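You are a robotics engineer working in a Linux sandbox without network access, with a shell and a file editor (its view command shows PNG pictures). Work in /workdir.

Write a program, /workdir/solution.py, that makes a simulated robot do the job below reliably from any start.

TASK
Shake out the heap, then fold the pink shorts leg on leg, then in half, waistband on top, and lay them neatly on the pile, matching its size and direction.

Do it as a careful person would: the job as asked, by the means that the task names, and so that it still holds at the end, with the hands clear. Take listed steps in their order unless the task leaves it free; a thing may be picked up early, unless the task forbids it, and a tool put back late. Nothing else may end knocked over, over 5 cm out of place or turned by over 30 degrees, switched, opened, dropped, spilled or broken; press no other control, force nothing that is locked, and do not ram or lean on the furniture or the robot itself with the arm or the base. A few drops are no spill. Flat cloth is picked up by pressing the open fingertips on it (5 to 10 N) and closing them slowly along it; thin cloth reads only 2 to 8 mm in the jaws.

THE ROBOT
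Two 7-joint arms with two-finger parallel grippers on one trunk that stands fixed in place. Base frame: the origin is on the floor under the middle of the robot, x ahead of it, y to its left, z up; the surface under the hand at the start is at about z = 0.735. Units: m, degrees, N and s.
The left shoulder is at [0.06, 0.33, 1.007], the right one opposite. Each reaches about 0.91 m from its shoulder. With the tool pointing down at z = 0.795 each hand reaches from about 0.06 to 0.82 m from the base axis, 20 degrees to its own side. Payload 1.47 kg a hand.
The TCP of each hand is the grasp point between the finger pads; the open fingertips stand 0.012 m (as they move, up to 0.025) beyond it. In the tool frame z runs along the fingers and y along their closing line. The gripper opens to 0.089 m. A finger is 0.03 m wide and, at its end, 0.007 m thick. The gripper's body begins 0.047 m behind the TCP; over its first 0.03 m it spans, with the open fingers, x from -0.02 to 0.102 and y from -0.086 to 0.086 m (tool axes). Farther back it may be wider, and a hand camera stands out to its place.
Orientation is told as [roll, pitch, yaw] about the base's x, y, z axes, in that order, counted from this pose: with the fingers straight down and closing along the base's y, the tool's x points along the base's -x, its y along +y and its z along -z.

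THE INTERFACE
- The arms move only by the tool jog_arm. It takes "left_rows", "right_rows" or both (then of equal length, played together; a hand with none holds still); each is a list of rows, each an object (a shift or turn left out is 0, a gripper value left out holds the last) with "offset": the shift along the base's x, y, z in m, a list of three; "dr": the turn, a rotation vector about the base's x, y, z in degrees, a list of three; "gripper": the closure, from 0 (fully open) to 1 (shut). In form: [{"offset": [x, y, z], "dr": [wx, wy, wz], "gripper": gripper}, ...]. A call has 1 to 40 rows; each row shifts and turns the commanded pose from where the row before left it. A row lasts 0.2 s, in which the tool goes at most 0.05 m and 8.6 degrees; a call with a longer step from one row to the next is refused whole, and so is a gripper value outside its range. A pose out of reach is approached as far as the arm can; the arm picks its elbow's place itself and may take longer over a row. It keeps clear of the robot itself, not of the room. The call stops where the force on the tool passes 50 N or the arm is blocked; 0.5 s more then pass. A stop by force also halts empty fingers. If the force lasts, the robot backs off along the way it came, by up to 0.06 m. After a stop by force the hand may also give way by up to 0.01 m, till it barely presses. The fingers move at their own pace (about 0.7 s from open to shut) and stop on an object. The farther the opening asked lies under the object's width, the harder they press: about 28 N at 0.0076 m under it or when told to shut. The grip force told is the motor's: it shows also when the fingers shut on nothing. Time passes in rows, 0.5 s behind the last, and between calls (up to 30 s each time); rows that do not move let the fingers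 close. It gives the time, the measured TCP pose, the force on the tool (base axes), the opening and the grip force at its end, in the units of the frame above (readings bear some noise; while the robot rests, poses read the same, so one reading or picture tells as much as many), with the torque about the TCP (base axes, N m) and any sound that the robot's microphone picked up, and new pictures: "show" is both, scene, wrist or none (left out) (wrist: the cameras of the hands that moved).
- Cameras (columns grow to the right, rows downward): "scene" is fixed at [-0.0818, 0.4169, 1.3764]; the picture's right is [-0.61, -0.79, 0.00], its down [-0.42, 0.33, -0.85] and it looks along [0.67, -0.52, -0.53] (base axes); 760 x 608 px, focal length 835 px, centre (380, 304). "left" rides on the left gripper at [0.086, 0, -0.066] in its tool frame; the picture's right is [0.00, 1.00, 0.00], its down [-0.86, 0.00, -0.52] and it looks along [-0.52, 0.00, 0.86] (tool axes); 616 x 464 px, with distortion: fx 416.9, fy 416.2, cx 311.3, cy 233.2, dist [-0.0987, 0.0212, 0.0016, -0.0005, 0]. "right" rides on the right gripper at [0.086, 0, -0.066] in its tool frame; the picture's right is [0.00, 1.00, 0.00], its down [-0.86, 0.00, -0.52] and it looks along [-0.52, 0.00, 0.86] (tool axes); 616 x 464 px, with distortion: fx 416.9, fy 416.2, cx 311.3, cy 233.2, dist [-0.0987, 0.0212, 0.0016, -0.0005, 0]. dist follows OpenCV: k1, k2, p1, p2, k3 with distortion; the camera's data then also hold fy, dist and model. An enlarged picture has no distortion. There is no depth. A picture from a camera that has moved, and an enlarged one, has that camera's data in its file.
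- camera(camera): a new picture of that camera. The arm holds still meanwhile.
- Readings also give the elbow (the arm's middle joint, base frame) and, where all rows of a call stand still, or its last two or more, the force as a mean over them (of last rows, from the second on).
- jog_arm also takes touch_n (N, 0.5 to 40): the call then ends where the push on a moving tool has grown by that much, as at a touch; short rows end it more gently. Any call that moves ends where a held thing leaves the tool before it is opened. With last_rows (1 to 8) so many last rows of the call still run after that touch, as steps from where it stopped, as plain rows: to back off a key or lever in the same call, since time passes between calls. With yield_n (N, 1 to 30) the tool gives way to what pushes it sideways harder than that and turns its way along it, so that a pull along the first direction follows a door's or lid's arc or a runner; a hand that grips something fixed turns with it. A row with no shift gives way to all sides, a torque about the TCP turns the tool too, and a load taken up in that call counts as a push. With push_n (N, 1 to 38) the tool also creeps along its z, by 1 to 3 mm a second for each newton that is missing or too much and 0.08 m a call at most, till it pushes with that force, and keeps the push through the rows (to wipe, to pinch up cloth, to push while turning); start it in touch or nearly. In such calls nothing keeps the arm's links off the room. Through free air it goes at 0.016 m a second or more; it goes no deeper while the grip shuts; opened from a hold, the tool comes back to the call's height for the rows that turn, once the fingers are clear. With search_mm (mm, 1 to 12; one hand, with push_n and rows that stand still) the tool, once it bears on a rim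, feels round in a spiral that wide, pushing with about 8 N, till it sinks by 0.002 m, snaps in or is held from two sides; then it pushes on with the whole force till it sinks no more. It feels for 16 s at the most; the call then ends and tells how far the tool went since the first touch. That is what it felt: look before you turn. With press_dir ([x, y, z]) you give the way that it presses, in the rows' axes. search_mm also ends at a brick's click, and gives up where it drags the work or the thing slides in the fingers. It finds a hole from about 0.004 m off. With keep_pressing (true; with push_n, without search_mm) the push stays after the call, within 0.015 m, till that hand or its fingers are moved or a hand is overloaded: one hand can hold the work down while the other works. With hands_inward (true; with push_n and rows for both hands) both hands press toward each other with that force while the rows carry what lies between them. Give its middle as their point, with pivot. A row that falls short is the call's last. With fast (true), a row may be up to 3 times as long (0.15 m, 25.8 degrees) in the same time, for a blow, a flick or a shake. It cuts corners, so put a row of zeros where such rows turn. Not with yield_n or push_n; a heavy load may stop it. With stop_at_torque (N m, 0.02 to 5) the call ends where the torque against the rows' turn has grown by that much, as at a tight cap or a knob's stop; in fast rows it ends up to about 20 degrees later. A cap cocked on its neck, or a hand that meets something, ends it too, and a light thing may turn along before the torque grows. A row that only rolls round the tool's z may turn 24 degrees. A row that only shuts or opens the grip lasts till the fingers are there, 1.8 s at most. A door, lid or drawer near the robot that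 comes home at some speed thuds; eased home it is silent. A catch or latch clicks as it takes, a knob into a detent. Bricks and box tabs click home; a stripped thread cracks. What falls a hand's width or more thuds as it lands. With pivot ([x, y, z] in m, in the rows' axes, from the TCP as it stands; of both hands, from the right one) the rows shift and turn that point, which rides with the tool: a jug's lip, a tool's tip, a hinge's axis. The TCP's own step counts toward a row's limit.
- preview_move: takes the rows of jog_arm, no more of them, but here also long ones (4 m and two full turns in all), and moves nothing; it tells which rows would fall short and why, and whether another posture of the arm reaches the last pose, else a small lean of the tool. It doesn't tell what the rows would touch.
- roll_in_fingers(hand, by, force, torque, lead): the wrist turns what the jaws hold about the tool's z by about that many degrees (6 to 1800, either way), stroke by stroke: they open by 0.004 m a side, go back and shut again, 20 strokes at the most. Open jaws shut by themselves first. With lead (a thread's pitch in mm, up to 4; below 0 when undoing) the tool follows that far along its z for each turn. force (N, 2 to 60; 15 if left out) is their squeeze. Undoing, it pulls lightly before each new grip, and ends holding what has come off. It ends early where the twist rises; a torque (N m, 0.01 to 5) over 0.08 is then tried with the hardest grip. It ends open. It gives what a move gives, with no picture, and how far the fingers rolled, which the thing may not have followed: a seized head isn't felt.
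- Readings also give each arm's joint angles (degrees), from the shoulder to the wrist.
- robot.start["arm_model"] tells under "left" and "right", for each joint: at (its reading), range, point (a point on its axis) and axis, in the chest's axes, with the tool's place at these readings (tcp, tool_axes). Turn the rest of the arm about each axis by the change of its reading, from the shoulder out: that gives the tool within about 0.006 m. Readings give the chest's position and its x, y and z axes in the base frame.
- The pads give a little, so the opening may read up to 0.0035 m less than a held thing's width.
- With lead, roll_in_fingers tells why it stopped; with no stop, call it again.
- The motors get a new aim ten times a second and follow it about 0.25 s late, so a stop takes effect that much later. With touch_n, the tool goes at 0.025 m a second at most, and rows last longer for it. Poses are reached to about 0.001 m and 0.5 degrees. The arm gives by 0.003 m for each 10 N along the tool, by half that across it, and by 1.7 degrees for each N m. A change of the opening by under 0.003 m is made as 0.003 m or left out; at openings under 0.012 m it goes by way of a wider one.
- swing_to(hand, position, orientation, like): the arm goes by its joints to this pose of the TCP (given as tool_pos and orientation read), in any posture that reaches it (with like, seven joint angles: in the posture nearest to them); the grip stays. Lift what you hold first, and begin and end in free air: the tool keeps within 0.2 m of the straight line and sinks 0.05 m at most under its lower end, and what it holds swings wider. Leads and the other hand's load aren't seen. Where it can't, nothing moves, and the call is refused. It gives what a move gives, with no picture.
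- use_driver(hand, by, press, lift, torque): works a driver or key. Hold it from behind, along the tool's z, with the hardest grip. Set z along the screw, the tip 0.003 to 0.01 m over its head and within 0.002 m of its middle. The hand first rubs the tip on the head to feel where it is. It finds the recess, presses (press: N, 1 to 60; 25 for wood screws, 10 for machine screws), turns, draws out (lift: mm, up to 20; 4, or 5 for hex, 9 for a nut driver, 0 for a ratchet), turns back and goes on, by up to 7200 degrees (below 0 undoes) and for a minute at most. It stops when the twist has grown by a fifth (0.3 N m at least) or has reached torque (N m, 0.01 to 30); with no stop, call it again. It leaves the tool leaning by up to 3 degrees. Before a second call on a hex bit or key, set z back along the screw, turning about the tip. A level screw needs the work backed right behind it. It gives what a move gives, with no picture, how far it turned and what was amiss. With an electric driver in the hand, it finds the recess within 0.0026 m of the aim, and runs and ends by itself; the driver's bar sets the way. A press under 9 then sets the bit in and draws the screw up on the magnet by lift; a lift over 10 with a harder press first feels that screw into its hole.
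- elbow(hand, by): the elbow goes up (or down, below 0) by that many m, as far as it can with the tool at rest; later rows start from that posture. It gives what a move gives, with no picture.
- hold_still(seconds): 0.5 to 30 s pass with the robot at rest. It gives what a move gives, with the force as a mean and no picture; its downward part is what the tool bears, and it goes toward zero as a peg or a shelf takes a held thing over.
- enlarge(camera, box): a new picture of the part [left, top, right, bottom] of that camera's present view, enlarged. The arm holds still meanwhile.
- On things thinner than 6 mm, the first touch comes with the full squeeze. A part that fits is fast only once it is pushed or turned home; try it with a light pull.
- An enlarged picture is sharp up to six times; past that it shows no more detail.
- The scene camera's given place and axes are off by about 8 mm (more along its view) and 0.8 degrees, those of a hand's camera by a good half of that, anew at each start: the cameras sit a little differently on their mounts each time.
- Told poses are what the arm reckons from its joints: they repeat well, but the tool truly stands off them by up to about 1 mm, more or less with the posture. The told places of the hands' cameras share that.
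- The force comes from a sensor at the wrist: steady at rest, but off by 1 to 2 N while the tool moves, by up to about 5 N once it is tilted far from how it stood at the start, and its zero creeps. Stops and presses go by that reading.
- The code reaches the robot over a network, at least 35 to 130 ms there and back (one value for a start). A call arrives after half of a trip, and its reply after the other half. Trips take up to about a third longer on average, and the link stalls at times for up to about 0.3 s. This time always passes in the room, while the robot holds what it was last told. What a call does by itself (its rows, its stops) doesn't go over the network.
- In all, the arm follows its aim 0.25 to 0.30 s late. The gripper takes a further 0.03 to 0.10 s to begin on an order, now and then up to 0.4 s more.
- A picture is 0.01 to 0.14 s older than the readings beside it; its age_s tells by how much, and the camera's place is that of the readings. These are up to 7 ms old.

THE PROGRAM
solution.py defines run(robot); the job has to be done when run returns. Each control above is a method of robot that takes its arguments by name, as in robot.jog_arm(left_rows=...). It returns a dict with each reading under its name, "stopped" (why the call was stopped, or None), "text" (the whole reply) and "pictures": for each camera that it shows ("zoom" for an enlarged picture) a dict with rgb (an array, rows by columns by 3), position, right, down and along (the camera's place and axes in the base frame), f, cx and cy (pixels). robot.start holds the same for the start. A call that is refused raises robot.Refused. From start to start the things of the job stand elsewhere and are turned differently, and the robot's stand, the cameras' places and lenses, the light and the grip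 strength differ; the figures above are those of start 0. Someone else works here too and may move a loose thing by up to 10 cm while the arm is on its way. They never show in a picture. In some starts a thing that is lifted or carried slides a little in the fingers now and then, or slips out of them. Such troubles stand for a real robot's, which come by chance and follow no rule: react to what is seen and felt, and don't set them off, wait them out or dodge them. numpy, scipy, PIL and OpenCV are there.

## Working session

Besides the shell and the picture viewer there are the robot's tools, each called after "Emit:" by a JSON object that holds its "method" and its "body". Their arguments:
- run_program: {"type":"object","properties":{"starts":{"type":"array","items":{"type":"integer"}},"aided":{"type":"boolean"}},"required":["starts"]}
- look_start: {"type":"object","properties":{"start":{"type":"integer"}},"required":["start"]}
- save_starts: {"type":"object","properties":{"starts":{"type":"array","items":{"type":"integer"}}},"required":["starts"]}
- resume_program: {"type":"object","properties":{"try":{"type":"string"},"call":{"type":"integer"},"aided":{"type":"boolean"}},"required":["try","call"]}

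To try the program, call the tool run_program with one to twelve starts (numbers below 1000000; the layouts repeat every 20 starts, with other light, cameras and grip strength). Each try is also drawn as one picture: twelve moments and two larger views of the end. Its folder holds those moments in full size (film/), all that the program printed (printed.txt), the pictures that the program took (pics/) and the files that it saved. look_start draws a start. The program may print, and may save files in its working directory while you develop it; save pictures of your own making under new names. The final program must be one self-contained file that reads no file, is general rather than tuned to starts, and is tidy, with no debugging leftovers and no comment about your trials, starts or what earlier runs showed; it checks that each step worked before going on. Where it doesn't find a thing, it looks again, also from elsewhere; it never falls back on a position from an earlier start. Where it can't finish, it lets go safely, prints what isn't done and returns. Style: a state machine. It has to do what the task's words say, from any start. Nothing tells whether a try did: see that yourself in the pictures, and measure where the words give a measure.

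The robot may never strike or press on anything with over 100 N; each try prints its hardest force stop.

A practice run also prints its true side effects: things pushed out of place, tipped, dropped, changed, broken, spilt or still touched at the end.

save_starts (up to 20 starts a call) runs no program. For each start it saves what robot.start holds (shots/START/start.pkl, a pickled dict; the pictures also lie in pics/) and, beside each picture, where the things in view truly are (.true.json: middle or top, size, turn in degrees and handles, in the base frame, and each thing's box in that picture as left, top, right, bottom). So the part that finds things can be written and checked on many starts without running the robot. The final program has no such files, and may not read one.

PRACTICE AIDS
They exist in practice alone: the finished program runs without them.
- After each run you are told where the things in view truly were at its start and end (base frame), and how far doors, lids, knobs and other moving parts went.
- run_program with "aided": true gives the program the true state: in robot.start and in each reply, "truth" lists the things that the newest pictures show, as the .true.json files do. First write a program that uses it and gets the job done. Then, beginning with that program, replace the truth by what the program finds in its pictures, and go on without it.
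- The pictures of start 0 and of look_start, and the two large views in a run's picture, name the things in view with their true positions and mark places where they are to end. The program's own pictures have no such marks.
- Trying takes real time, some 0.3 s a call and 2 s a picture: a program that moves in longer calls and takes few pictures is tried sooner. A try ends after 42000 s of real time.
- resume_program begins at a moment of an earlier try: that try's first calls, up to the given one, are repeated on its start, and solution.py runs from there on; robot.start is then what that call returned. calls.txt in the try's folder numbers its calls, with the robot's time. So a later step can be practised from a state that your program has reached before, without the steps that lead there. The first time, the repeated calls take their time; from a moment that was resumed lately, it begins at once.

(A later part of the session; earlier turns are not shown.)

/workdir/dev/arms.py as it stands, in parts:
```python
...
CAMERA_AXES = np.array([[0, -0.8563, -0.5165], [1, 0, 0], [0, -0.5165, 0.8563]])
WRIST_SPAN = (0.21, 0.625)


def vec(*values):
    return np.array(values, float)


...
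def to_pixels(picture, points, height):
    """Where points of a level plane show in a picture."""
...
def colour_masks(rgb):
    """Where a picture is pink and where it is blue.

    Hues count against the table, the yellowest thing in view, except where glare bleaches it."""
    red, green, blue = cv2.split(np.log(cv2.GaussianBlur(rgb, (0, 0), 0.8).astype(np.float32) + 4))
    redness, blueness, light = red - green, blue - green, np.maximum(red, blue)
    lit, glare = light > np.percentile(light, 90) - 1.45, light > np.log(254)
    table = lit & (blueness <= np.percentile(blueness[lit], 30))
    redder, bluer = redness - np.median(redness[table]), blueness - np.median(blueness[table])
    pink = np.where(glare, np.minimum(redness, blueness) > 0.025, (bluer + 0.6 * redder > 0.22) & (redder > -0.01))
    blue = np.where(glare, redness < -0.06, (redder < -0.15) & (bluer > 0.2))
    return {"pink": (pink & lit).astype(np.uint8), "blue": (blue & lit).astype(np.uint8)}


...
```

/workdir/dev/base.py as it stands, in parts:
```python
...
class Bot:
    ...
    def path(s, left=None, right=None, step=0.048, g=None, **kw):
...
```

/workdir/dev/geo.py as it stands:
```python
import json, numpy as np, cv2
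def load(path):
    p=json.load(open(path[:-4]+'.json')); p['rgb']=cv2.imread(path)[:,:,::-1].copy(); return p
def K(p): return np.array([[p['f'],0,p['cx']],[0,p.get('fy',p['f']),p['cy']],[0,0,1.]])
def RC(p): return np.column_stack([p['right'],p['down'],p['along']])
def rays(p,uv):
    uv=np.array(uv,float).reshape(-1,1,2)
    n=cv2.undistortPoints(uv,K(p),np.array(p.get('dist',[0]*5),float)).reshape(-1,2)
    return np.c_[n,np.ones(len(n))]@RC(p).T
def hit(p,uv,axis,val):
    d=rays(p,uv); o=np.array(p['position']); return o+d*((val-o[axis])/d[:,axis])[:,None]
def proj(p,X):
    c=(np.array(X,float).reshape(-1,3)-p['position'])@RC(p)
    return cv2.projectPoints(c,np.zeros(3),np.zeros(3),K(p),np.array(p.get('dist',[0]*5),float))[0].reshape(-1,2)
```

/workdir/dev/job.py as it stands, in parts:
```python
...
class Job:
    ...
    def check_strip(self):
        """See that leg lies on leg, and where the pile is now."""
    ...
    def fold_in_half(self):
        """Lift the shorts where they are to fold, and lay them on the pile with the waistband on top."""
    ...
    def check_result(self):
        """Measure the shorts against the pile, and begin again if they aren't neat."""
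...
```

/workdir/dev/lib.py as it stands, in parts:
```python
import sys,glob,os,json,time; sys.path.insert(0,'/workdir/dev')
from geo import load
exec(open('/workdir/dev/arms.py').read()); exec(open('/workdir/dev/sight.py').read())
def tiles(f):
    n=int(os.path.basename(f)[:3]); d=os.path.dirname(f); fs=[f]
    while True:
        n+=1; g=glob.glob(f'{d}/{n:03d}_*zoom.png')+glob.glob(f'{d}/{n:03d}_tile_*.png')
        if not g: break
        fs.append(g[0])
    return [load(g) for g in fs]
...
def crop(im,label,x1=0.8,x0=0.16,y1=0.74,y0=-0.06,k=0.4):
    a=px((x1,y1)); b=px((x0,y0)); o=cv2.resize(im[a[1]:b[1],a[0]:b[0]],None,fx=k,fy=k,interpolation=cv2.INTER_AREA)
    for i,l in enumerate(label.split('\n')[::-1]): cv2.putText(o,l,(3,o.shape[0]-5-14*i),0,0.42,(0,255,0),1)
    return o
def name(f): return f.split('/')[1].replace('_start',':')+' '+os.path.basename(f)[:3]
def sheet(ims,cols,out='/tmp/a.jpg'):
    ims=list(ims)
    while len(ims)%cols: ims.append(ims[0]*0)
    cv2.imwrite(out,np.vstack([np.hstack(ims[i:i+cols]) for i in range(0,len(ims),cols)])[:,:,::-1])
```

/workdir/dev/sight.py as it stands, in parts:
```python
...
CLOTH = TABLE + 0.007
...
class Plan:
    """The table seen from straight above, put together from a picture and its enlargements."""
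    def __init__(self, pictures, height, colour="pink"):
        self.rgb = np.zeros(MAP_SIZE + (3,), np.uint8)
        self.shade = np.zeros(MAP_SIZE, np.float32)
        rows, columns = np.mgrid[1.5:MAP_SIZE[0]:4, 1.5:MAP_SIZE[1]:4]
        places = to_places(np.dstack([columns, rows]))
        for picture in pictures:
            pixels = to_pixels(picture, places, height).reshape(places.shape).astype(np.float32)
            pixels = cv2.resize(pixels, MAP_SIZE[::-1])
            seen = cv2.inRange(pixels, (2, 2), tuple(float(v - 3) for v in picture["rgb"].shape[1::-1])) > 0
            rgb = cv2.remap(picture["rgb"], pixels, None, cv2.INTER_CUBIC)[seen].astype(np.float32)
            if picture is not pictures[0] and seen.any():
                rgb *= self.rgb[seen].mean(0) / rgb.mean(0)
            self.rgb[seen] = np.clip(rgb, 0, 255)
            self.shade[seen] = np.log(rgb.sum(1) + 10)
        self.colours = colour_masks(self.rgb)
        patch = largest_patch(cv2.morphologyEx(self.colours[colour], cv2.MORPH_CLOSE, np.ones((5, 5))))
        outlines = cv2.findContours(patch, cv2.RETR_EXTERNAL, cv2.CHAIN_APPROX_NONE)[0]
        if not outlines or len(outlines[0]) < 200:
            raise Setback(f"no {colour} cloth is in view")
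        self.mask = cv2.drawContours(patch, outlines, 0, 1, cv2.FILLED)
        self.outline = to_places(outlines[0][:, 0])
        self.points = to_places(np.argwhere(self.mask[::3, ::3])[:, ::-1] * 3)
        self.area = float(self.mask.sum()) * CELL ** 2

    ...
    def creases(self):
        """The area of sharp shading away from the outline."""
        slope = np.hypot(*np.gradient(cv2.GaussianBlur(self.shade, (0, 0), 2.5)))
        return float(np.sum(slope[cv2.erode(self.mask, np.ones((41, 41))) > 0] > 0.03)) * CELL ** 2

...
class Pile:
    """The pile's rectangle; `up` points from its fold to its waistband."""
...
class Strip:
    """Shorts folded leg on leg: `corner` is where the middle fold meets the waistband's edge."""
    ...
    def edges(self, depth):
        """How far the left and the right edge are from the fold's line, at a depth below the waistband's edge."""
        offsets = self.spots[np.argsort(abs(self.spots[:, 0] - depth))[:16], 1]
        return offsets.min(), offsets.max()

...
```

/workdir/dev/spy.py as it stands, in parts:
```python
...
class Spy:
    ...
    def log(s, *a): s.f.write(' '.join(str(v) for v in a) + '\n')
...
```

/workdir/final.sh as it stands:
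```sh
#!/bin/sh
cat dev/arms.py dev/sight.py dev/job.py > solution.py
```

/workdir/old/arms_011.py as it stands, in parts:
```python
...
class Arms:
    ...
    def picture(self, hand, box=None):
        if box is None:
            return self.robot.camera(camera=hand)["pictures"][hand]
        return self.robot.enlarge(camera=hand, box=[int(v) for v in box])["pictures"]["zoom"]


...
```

View /tmp/b.jpg

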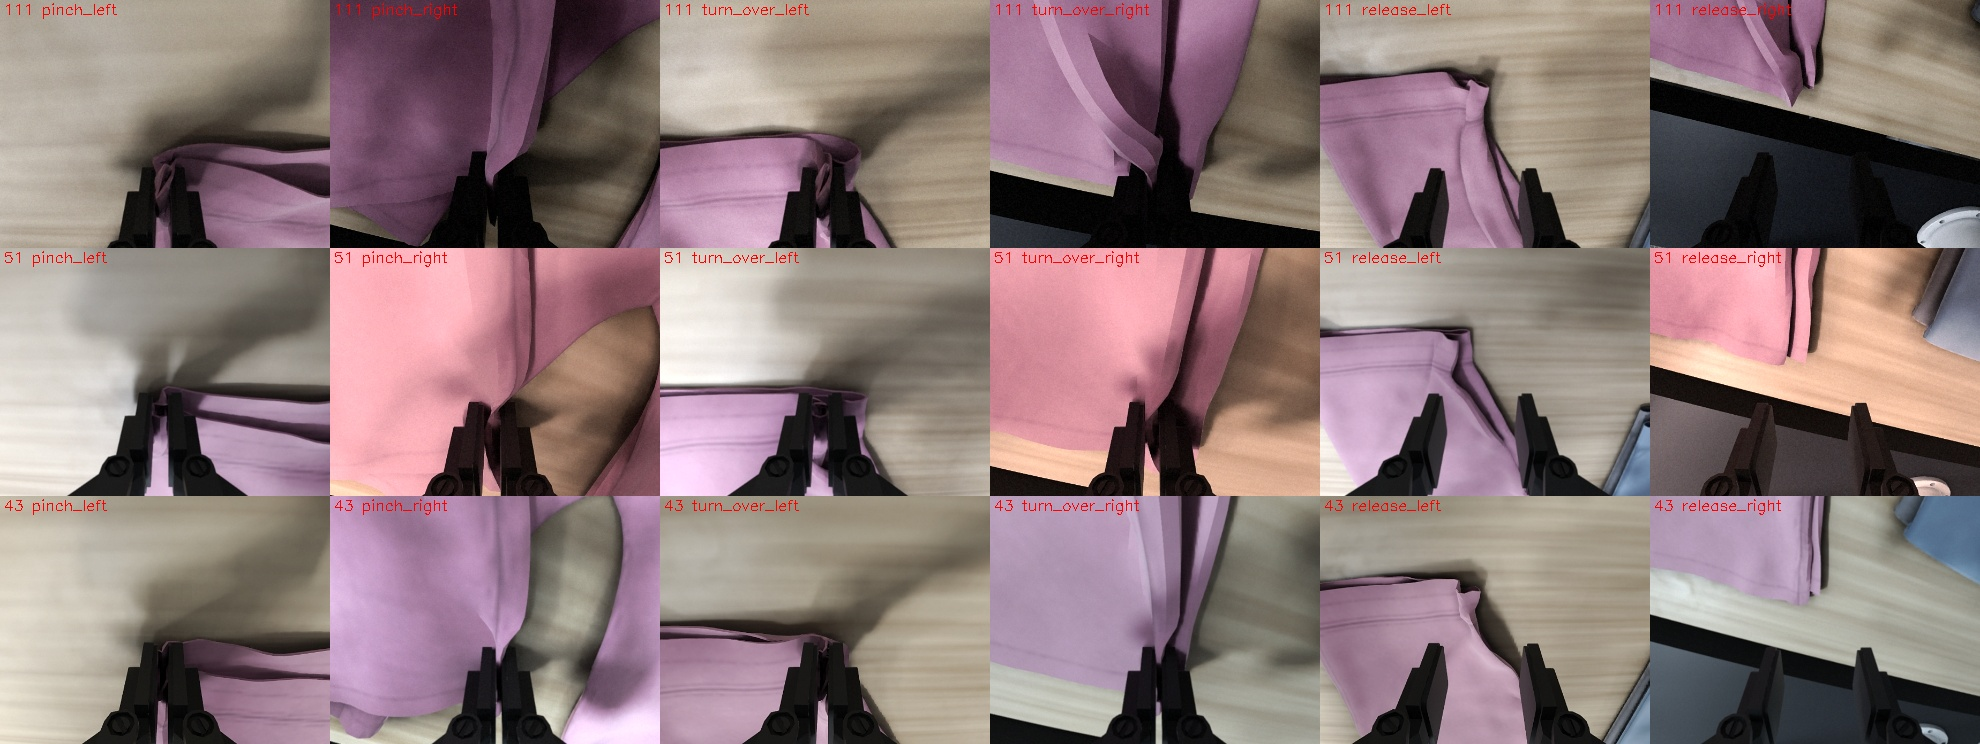

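View /tmp/a.jpg

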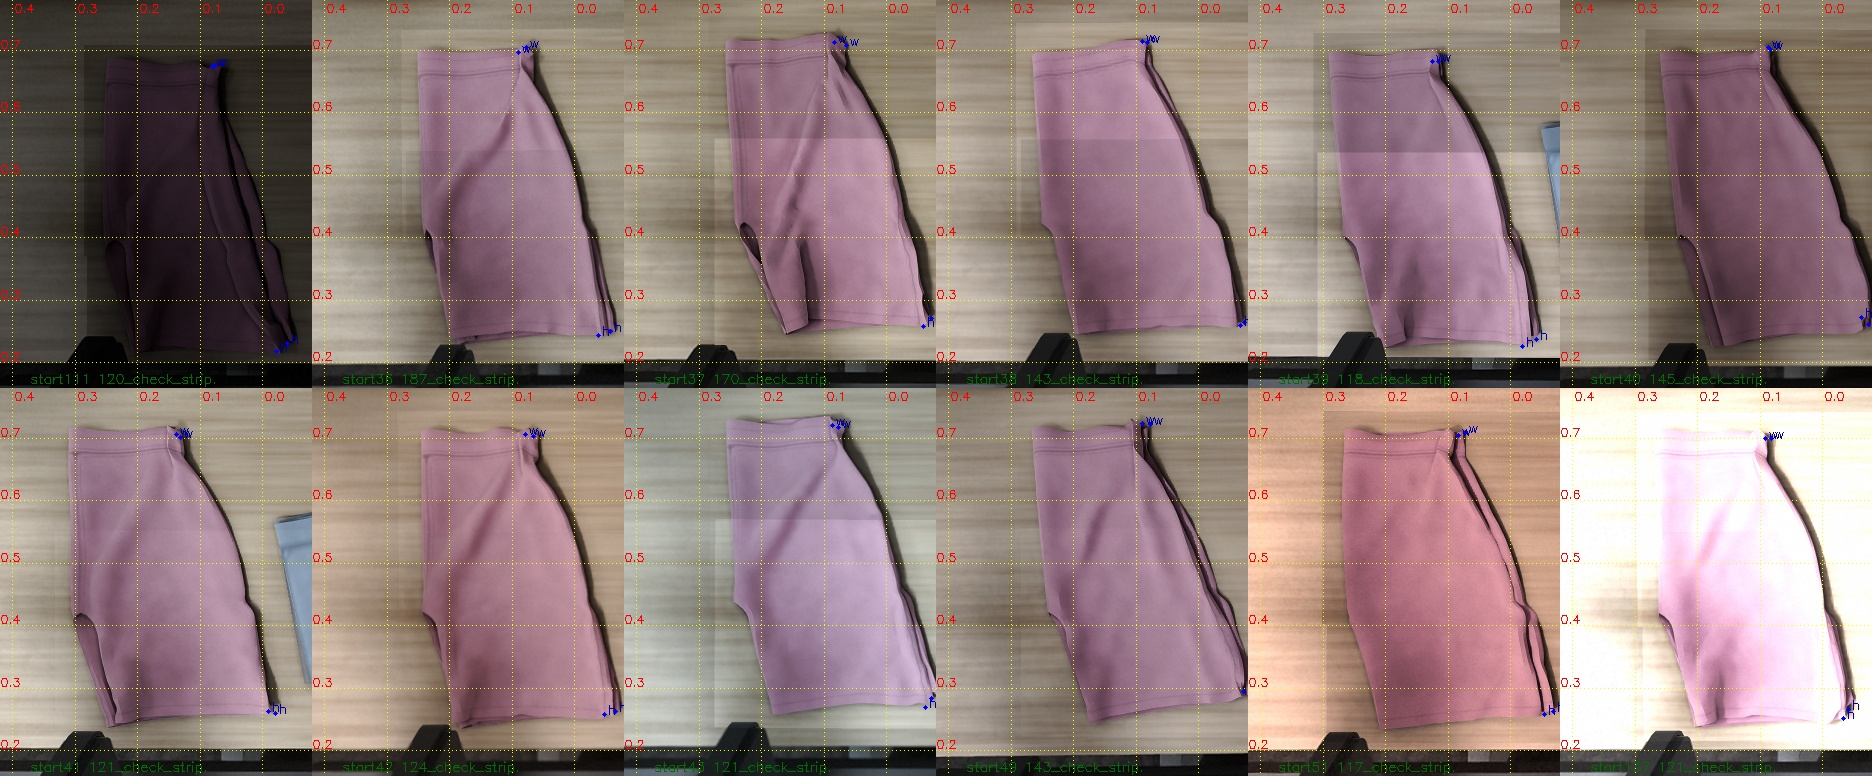

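```bash
cd /workdir; python3 - <<'E'
import json,glob,numpy as np
for s in (38,39,40,41,42,43,49,51):
    f=sorted(glob.glob(f'runs/020_start{s}/my/*check_result.view_right.json'))[-1]
    j=json.load(open(f)); t=j['truth']; p=j['pile']
    if s==38: print(t); print(p)
    c=np.array(p['centre'][:2]); a=np.radians(p['yaw']+90); F=np.array([[np.cos(a),-np.sin(a)],[np.sin(a),np.cos(a)]])
    L=lambda q:((np.array(q)[...,:2]-c)@F*1000).round().astype(int).tolist()
    print(s,'centre',L(t['centre']),'corners',L(t['corners']),'own',L(t['own_corners']),'neck',L(t['neck']),t['lies_open'],t['top_z'])
E
```

```text
{'name': 'pink pyjama shorts', 'centre': [0.419, -0.276, 0.777], 'corners': [[0.296, -0.15, 0.786], [0.308, -0.42, 0.794], [0.517, -0.43, 0.783], [0.556, -0.14, 0.782]], 'top_z': 0.797, 'own_corners': [[0.517, -0.43, 0.783], [0.493, -0.436, 0.769], [0.573, -0.315, 0.789], [0.575, -0.313, 0.77]], 'lies_open': 0.3, 'neck': [0.555, -0.14, 0.773]}
{'name': 'folded shorts', 'centre': [0.43, -0.296, 0.759], 'size': [0.317, 0.278, 0.016], 'yaw': -83.0, 'tilt': 0, 'foot_top_z': [0.751, 0.767]}
38 centre [-8, 21] corners [[-115, 161], [-136, -108], [70, -144], [144, 139]] own [[70, -144], [45, -147], [140, -36], [142, -35]] neck [143, 140] 0.3 0.797
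39 centre [-14, 20] corners [[-120, 150], [-134, -107], [91, -135], [127, 144]] own [[61, -130], [91, -135], [123, -18], [110, -32]] neck [127, 134] 0.29 0.801
40 centre [-19, 18] corners [[-130, 145], [-129, -130], [69, -138], [132, 152]] own [[25, -139], [69, -138], [129, -26], [136, -25]] neck [133, 149] 0.31 0.8
41 centre [-10, 21] corners [[-119, 153], [-130, -129], [86, -135], [130, 158]] own [[54, -156], [86, -135], [141, -5], [130, -21]] neck [129, 140] 0.31 0.798
42 centre [-9, 28] corners [[-133, -112], [90, -132], [129, 161], [-113, 151]] own [[51, -140], [90, -132], [135, -9], [129, -24]] neck [128, 152] 0.31 0.807
43 centre [-4, 21] corners [[-127, -112], [77, -150], [139, 147], [-111, 148]] own [[70, -138], [77, -150], [134, -20], [123, -33]] neck [138, 135] 0.3 0.802
49 centre [-9, 24] corners [[-126, 153], [-118, -124], [79, -143], [138, 164]] own [[31, -137], [79, -143], [150, -13], [141, -6]] neck [139, 162] 0.31 0.803
51 centre [-18, 26] corners [[-131, 153], [-122, -123], [66, -158], [116, 173]] own [[42, -136], [66, -158], [133, -20], [133, 8]] neck [116, 173] 0.31 0.8
```

```bash
cd /workdir; ls runs/020_start42 runs/020_start42/film; python3 -c "
from PIL import Image
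import glob
for f in sorted(glob.glob('runs/020_start42/film/*'))[-3:]: print(f, Image.open(f).size)"
```

```text
runs/020_start42:
calls.txt
film
film.png
log.txt
my
pics
printed.txt
solution.py

runs/020_start42/film:
00_0s.png
01_11s.png
02_32s.png
03_46s.png
04_65s.png
05_78s.png
06_99s.png
07_112s.png
08_134s.png
09_155s.png
10_184s.png
11_203s.png
runs/020_start42/film/09_155s.png (640, 400)
runs/020_start42/film/10_184s.png (640, 400)
runs/020_start42/film/11_203s.png (640, 400)
```

View /workdir/runs/020_start42/film.png

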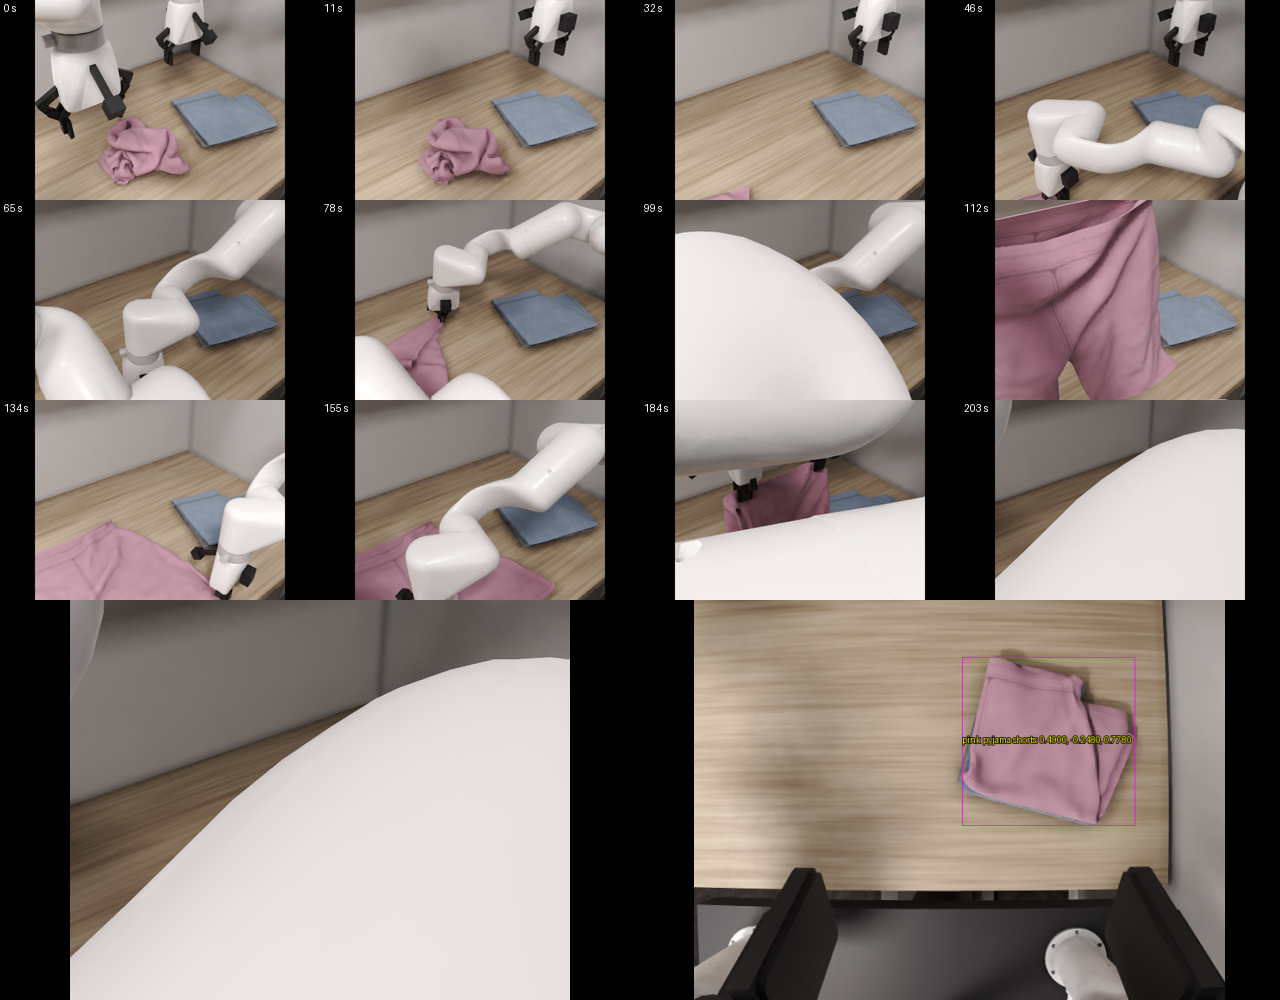

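```bash
cd /workdir; python3 - <<'E'
import cv2,glob,numpy as np,json
rows=[]
for s in (42,43,49,38):
    fs=sorted(glob.glob(f'runs/020_start{s}/my/*fold_in_half.*.png'))
    fs=fs[:2]+fs[-4:]
    ims=[]
    for f in fs:
        im=cv2.imread(f).astype(np.float32); im*=min(3,150/np.median(im)); im=cv2.resize(np.clip(im,0,255).astype(np.uint8),(330,248)); cv2.putText(im,f'{s} '+f.split('/')[-1][17:-4],(3,14),0,0.5,(0,0,255),1); ims.append(im)
    rows.append(np.hstack(ims))
    print(s,json.load(open(sorted(glob.glob(f'runs/020_start{s}/my/*check_result.view_right.json'))[-1]))['truth']['corners'])
cv2.imwrite('/tmp/b.jpg',np.vstack(rows))
E
grep -A12 'fold_in_half.pinch' runs/020_start42/log.txt | grep -v truth | cut -c1-170 | tail -22; grep truth runs/020_start42/log.txt | awk '{print $(NF-2), $(NF-1)}' | uniq | tr '\n' ';'
```

```text
42 [[0.336, -0.354, 0.789], [0.547, -0.427, 0.764], [0.656, -0.152, 0.776], [0.419, -0.103, 0.785]]
43 [[0.349, -0.39, 0.776], [0.549, -0.445, 0.778], [0.636, -0.155, 0.779], [0.387, -0.132, 0.793]]
49 [[0.269, -0.183, 0.786], [0.32, -0.455, 0.777], [0.517, -0.443, 0.771], [0.528, -0.13, 0.777]]
38 [[0.296, -0.15, 0.786], [0.308, -0.42, 0.794], [0.517, -0.43, 0.783], [0.556, -0.14, 0.782]]
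#128 fold_in_half.pinch  t=176.7 real=2877 
    l [0.4512, 0.2027, 0.7674] [271, 0, 0] w 0.06 F [-0.4, -0.1, 0.0] q [17, 11, 0, 140, 0, 27, 108] e [0.17, 0.3, 1.28]
    r [0.453, -0.0011, 0.7677] [-89, 0, 0] w 0.0597 F [-0.4, -0.1, 0.9] q [24, 26, 15, 118, -11, 35, -42] e [0.22, -0.24, 1.25]
#129 fold_in_half.pinch  t=181.2 real=3098 
    l [0.4537, 0.2022, 0.7664] [271, 0, 0] w 0.0116 F [-0.4, 0.1, 7.0] q [17, 12, 0, 140, 0, 27, 109] e [0.17, 0.3, 1.28]
    r [0.4542, -0.0004, 0.7645] [-89, 0, 0] w 0.0077 F [-0.1, 0.3, 6.3] q [24, 27, 15, 118, -12, 35, -42] e [0.22, -0.24, 1.25]
#131 fold_in_half.carry  t=183.7 real=3262 
    l [0.4492, 0.203, 1.0652] [266, 10, 0] w 0.0104 F [-0.1, -0.2, -1.7] q [15, -20, 3, 124, -2, 67, 105] e [0.0, 0.34, 1.3]
    r [0.4532, -0.001, 1.0657] [-89, 10, 0] w 0.0071 F [-0.1, 0.4, -1.4] q [22, 0, 20, 102, -7, 70, -45] e [0.1, -0.29, 1.3]
#133 fold_in_half.carry  t=187.8 real=3377 
    l [0.6712, -0.2155, 1.0552] [251, 45, -15] w 0.0071 F [-0.1, -0.5, -1.7] q [41, 46, 7, 55, -38, 40, 136] e [0.24, 0.16, 1.17]
    r [0.618, -0.4103, 1.0544] [-105, 41, -11] w 0.0068 F [-0.1, 0.0, -1.0] q [1, -7, -9, 129, -19, 17, -67] e [0.07, -0.34, 1.3]
#135 fold_in_half.carry  t=191.6 real=3501 
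0.18 0.834;0.19 0.831;0.16 1.485;0.13 1.492;0.46 0.804;0.46 0.806;0.11 1.481;0.12 1.489;0.56 0.78;0.56 0.781;0.17 1.269;0.2 1.268;0.37 1.292;0.73 0.777;0.73 0.774;0.74 0.774;0.73 0.771;0.17 1.26;0.11 1.259;0.15 1.279;0.91 0.761;0.93 0.763;0.94 0.759;0.92 0.759;0.93 0.759;0.81 0.766;0.81 0.764;0.8 0.766;0.45 0.779;0.46 0.778;0.46 0.771;0.47 0.771;0.43 0.776;0.1 1.066;0.11 1.057;0.28 0.841;0.29 0.811;0.3 0.808;0.31 0.807;
```

View /tmp/b.jpg

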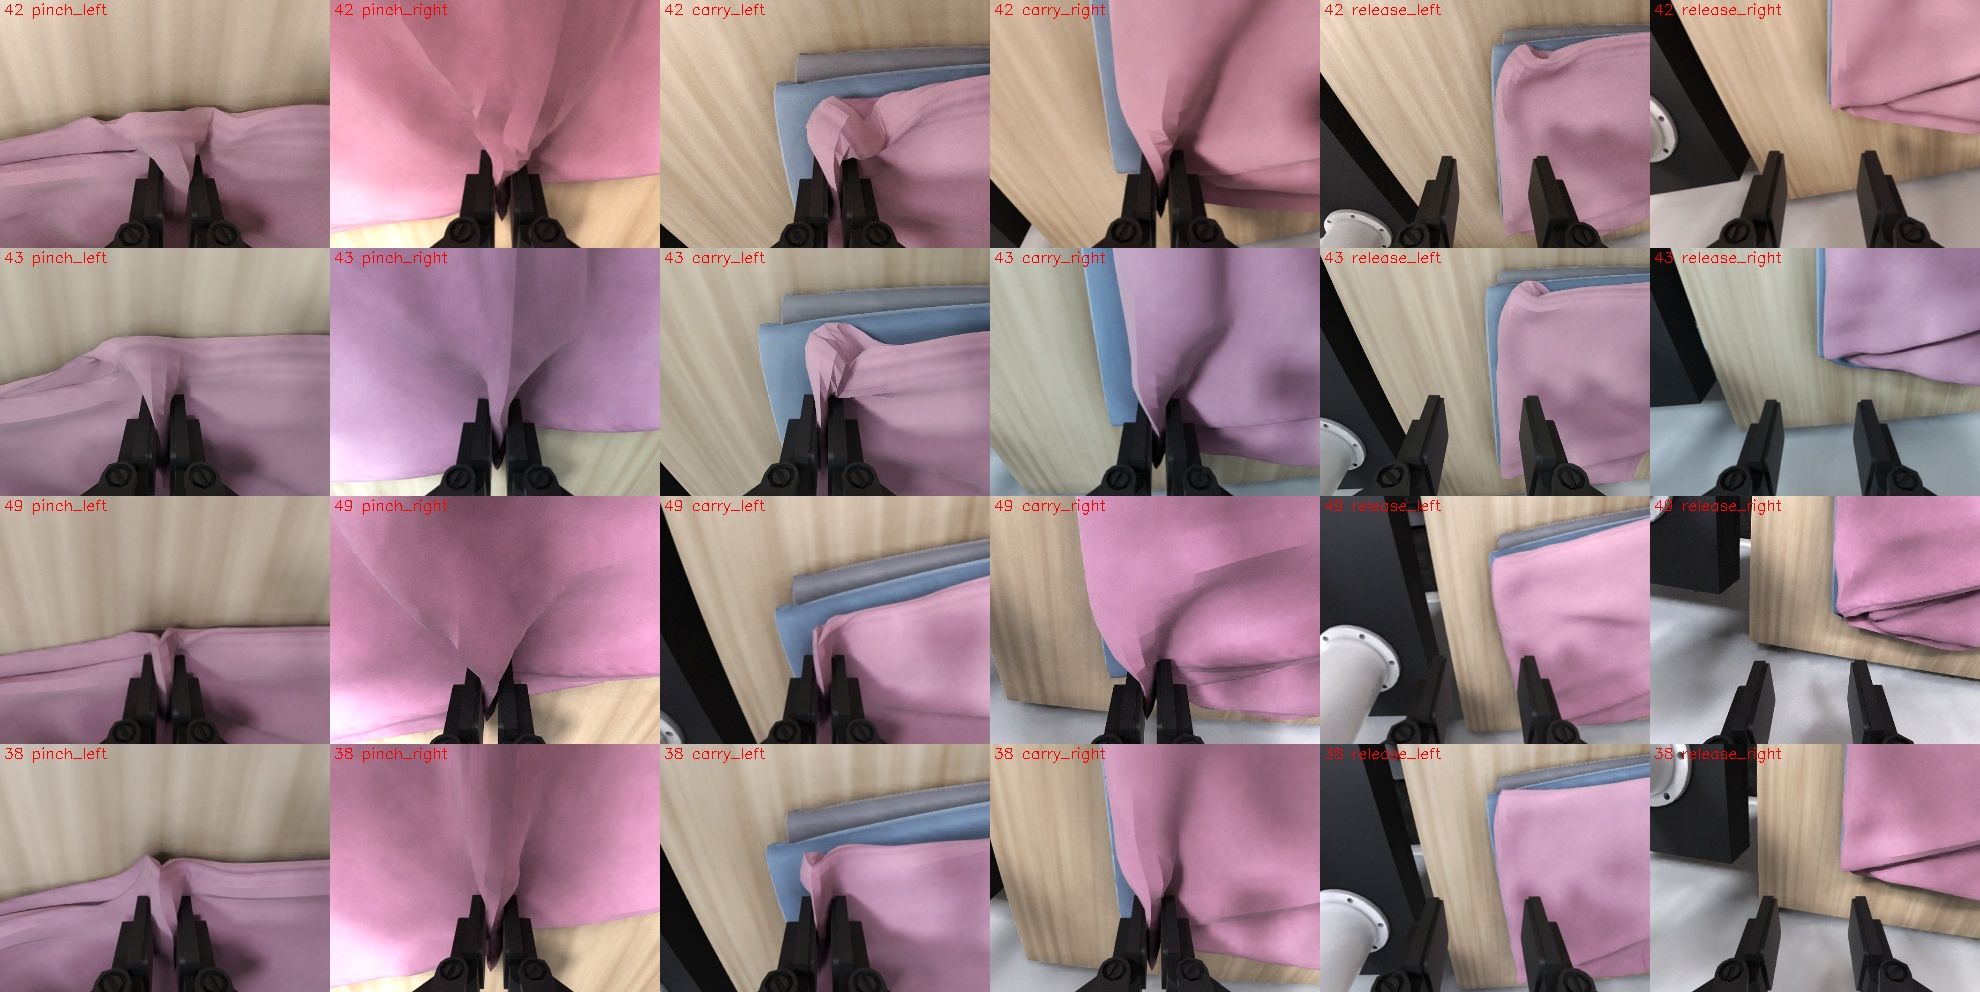

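```bash
cd /workdir; cat > /tmp/ear.py <<'E'
import sys; sys.path.insert(0,'/workdir/dev')
from lib import *
ims=[]
for d in sorted(glob.glob('runs/012_start*')+glob.glob('runs/020_start*')):
    fs=sorted(glob.glob(d+'/my/*fold_in_half.pinch_left.png')); rs=sorted(glob.glob(d+'/my/*fold_in_half.release_left.png'))
    if not fs or not rs: continue
    p=load(fs[0]); j=json.load(open(fs[0][:-4]+'.json')); h=j['hands']['left']
    rgb=p['rgb']; m=colour_masks(rgb)['pink']
    out=[]
    for dx in (0.05,0.06,0.07):
        walk=np.array([[h[0]+dx,h[1]+k*0.001] for k in range(0,80)]); px_=to_pixels(p,walk,0.743).round().astype(int)
        ok=[m[min(max(v,0),463),min(max(u,0),615)] for u,v in px_]
        out.append(int(np.max(np.nonzero(ok)[0])) if any(ok) else -1)
    t=json.load(open(rs[0][:-4]+'.json'))['truth']
    print(d,len(fs),out,'w',h[6],j['hands']['right'][6],'top',t['top_z'])
    a=cv2.resize(rgb,(246,186)); b=cv2.resize(load(rs[0])['rgb'],(246,186)); im=np.vstack([a,b]).copy()
    cv2.putText(im,f"{d[-3:]} {out[1]} {t['top_z']}",(3,14),0,0.5,(0,0,255),1); ims.append(im)
sheet(ims,8)
E
python3 /tmp/ear.py
```

```text
runs/012_start24 1 [51, 51, 52] w 0.0077 0.0112 top 0.807
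runs/012_start25 1 [42, 43, 43] w 0.0083 0.0083 top 0.803
runs/012_start27 1 [57, 57, 58] w 0.0061 0.008 top 0.802
runs/012_start28 1 [30, 30, 31] w 0.0079 0.004 top 0.809
runs/012_start30 1 [25, 25, 26] w 0.0079 0.0079 top 0.803
runs/012_start34 1 [38, 37, 37] w 0.0089 0.0139 top 0.8
runs/012_start35 1 [58, 58, 59] w 0.0103 0.0103 top 0.805
runs/020_start37 1 [42, 44, 45] w 0.0108 0.0084 top 0.801
runs/020_start38 1 [39, 40, 41] w 0.0112 0.0093 top 0.797
runs/020_start39 1 [48, 49, 50] w 0.0088 0.0088 top 0.801
runs/020_start40 1 [40, 43, 45] w 0.008 0.0076 top 0.8
runs/020_start41 1 [34, 35, 36] w 0.0071 0.0077 top 0.798
runs/020_start42 1 [43, 44, 45] w 0.0116 0.0077 top 0.807
runs/020_start43 1 [56, 56, 57] w 0.0068 0.0072 top 0.802
runs/020_start49 1 [35, 36, 37] w 0.0076 0.0073 top 0.803
runs/020_start51 1 [33, 35, 36] w 0.0083 0.0071 top 0.8
```

View /tmp/a.jpg

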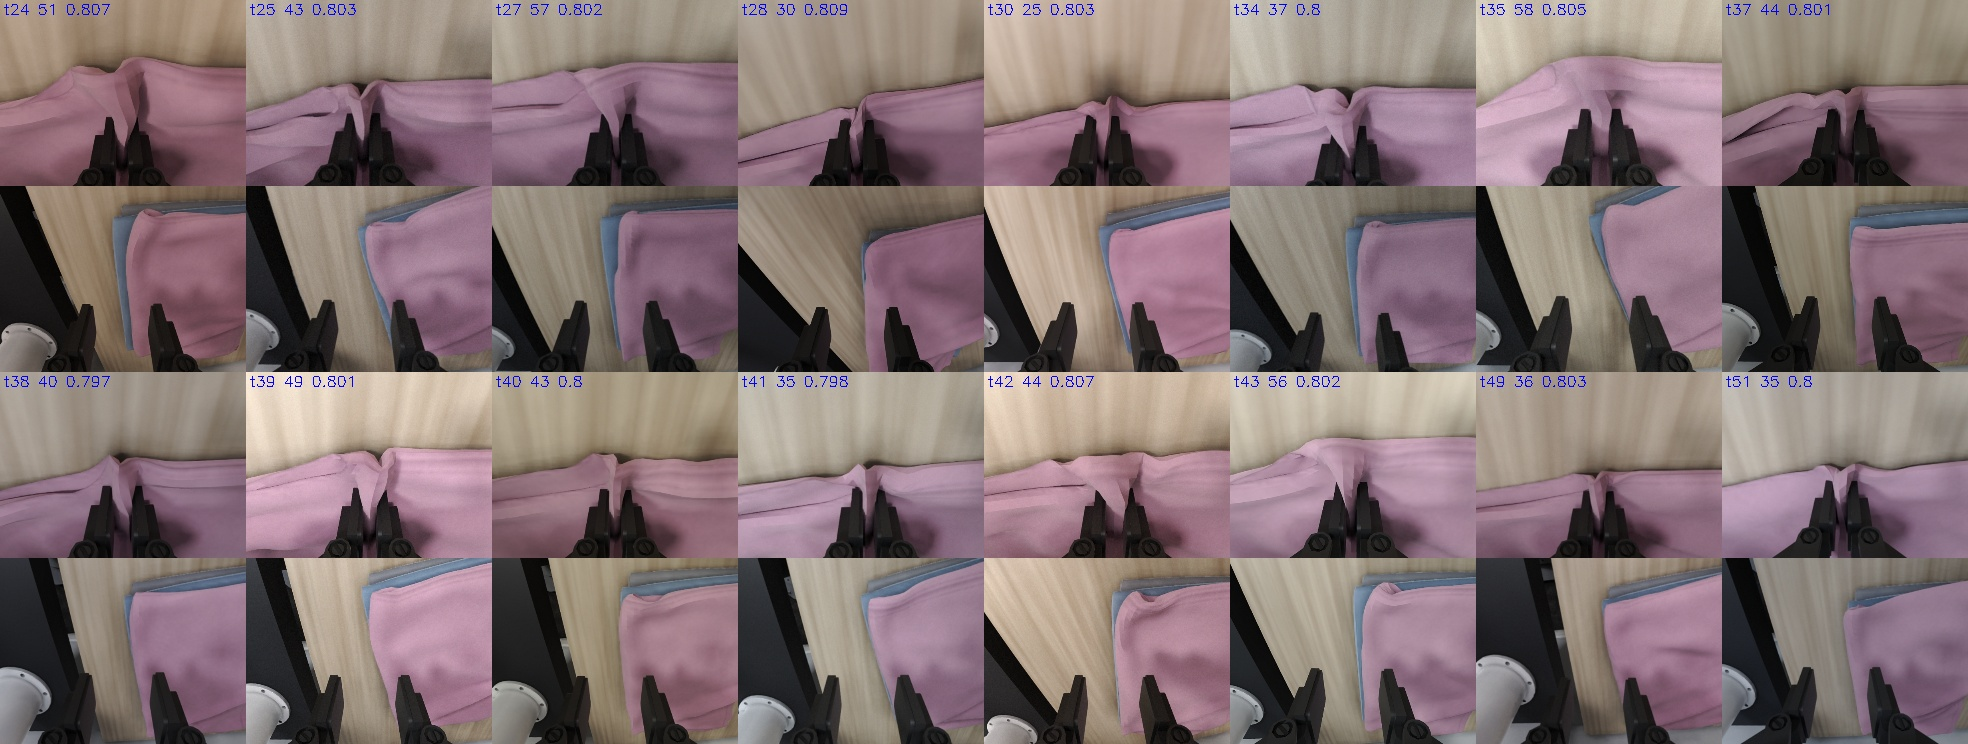

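```bash
cd /workdir; cp dev/job.py old/job_020.py; cp dev/sight.py old/sight_020.py; cp dev/arms.py old/arms_020.py
python3 - <<'E'
import re
def sub(f,a,b):
    s=open(f).read(); assert s.count(a)==1,(a,s.count(a)); open(f,'w').write(s.replace(a,b))
S='dev/sight.py'; J='dev/job.py'
sub(S,'''            rgb = cv2.remap(picture["rgb"], pixels, None, cv2.INTER_CUBIC)[seen].astype(np.float32)
            if picture is not pictures[0] and seen.any():
                rgb *= self.rgb[seen].mean(0) / rgb.mean(0)
''','''            rgb = cv2.remap(picture["rgb"], pixels, None, cv2.INTER_CUBIC)
            if picture is not pictures[0]:
                seen &= rgb.max(2) < GLARE
            rgb = rgb[seen].astype(np.float32)
            if picture is not pictures[0] and seen.any():
                rgb *= self.rgb[seen].mean(0) / rgb.mean(0)
''')
sub('dev/arms.py','WRIST_SPAN = (0.21, 0.625)\n','WRIST_SPAN = (0.21, 0.625)\nGLARE = 250\n')
sub('dev/arms.py','light > np.log(254)','light > np.log(GLARE + 4)')
E
cat > /tmp/g.py <<'E'
import sys; sys.path.insert(0,'/workdir/dev')
from lib import *
ims=[]
for f in sorted(glob.glob('runs/020_start*/my/*check_strip.view_right.png')):
    ps=tiles(f); P=Plan(ps,CLOTH+0.003); t=Strip(P,vec(1,0)); pile=Pile(ps[0])
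    print(name(f),np.round([t.skew,t.length,t.width,t.width-pile.size[1],P.area,P.creases(),t.edges(0.02)[1],t.edges(0.36)[0]],3))
    if '137' in f or '111' in f:
        im=P.rgb.copy(); cv2.drawContours(im,cv2.findContours(P.mask,cv2.RETR_EXTERNAL,cv2.CHAIN_APPROX_NONE)[0],-1,(0,255,0),2); ims.append(crop(im,name(f),y1=0.4,y0=-0.2,k=0.8))
        ims.append(crop(np.dstack([np.clip((P.shade-np.median(P.shade[P.mask>0]))*300+128,0,255).astype(np.uint8)]*3).copy(),'',y1=0.4,y0=-0.2,k=0.8))
sheet(ims,4)
E
python3 /tmp/g.py
```

```text
020:111 120 [-1.321  0.466  0.31   0.     0.11   0.01   0.183  0.021]
020:137 121 [2.416e+00 4.760e-01 3.020e-01 3.000e-03 1.130e-01 1.000e-03 1.830e-01
 2.200e-02]
020:36 187 [1.433e+00 4.700e-01 3.040e-01 3.000e-03 1.110e-01 1.000e-03 1.850e-01
 2.100e-02]
020:37 170 [ 3.732  0.473  0.299 -0.005  0.114  0.004  0.194  0.021]
020:38 143 [3.203 0.459 0.311 0.012 0.113 0.    0.189 0.026]
020:39 118 [ 5.187e+00  4.840e-01  2.970e-01 -7.000e-03  1.130e-01  1.000e-03
  1.800e-01  2.200e-02]
020:40 145 [ 5.223e+00  4.690e-01  3.020e-01 -1.000e-03  1.130e-01  0.000e+00
  1.810e-01  1.500e-02]
020:41 121 [0.915 0.475 0.318 0.013 0.118 0.001 0.182 0.018]
020:42 124 [0.731 0.475 0.313 0.011 0.114 0.    0.187 0.023]
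020:43 121 [3.882 0.47  0.311 0.007 0.113 0.    0.191 0.023]
020:49 143 [4.905 0.472 0.32  0.015 0.114 0.    0.184 0.025]
020:51 117 [0.827 0.474 0.332 0.029 0.121 0.001 0.196 0.027]
```

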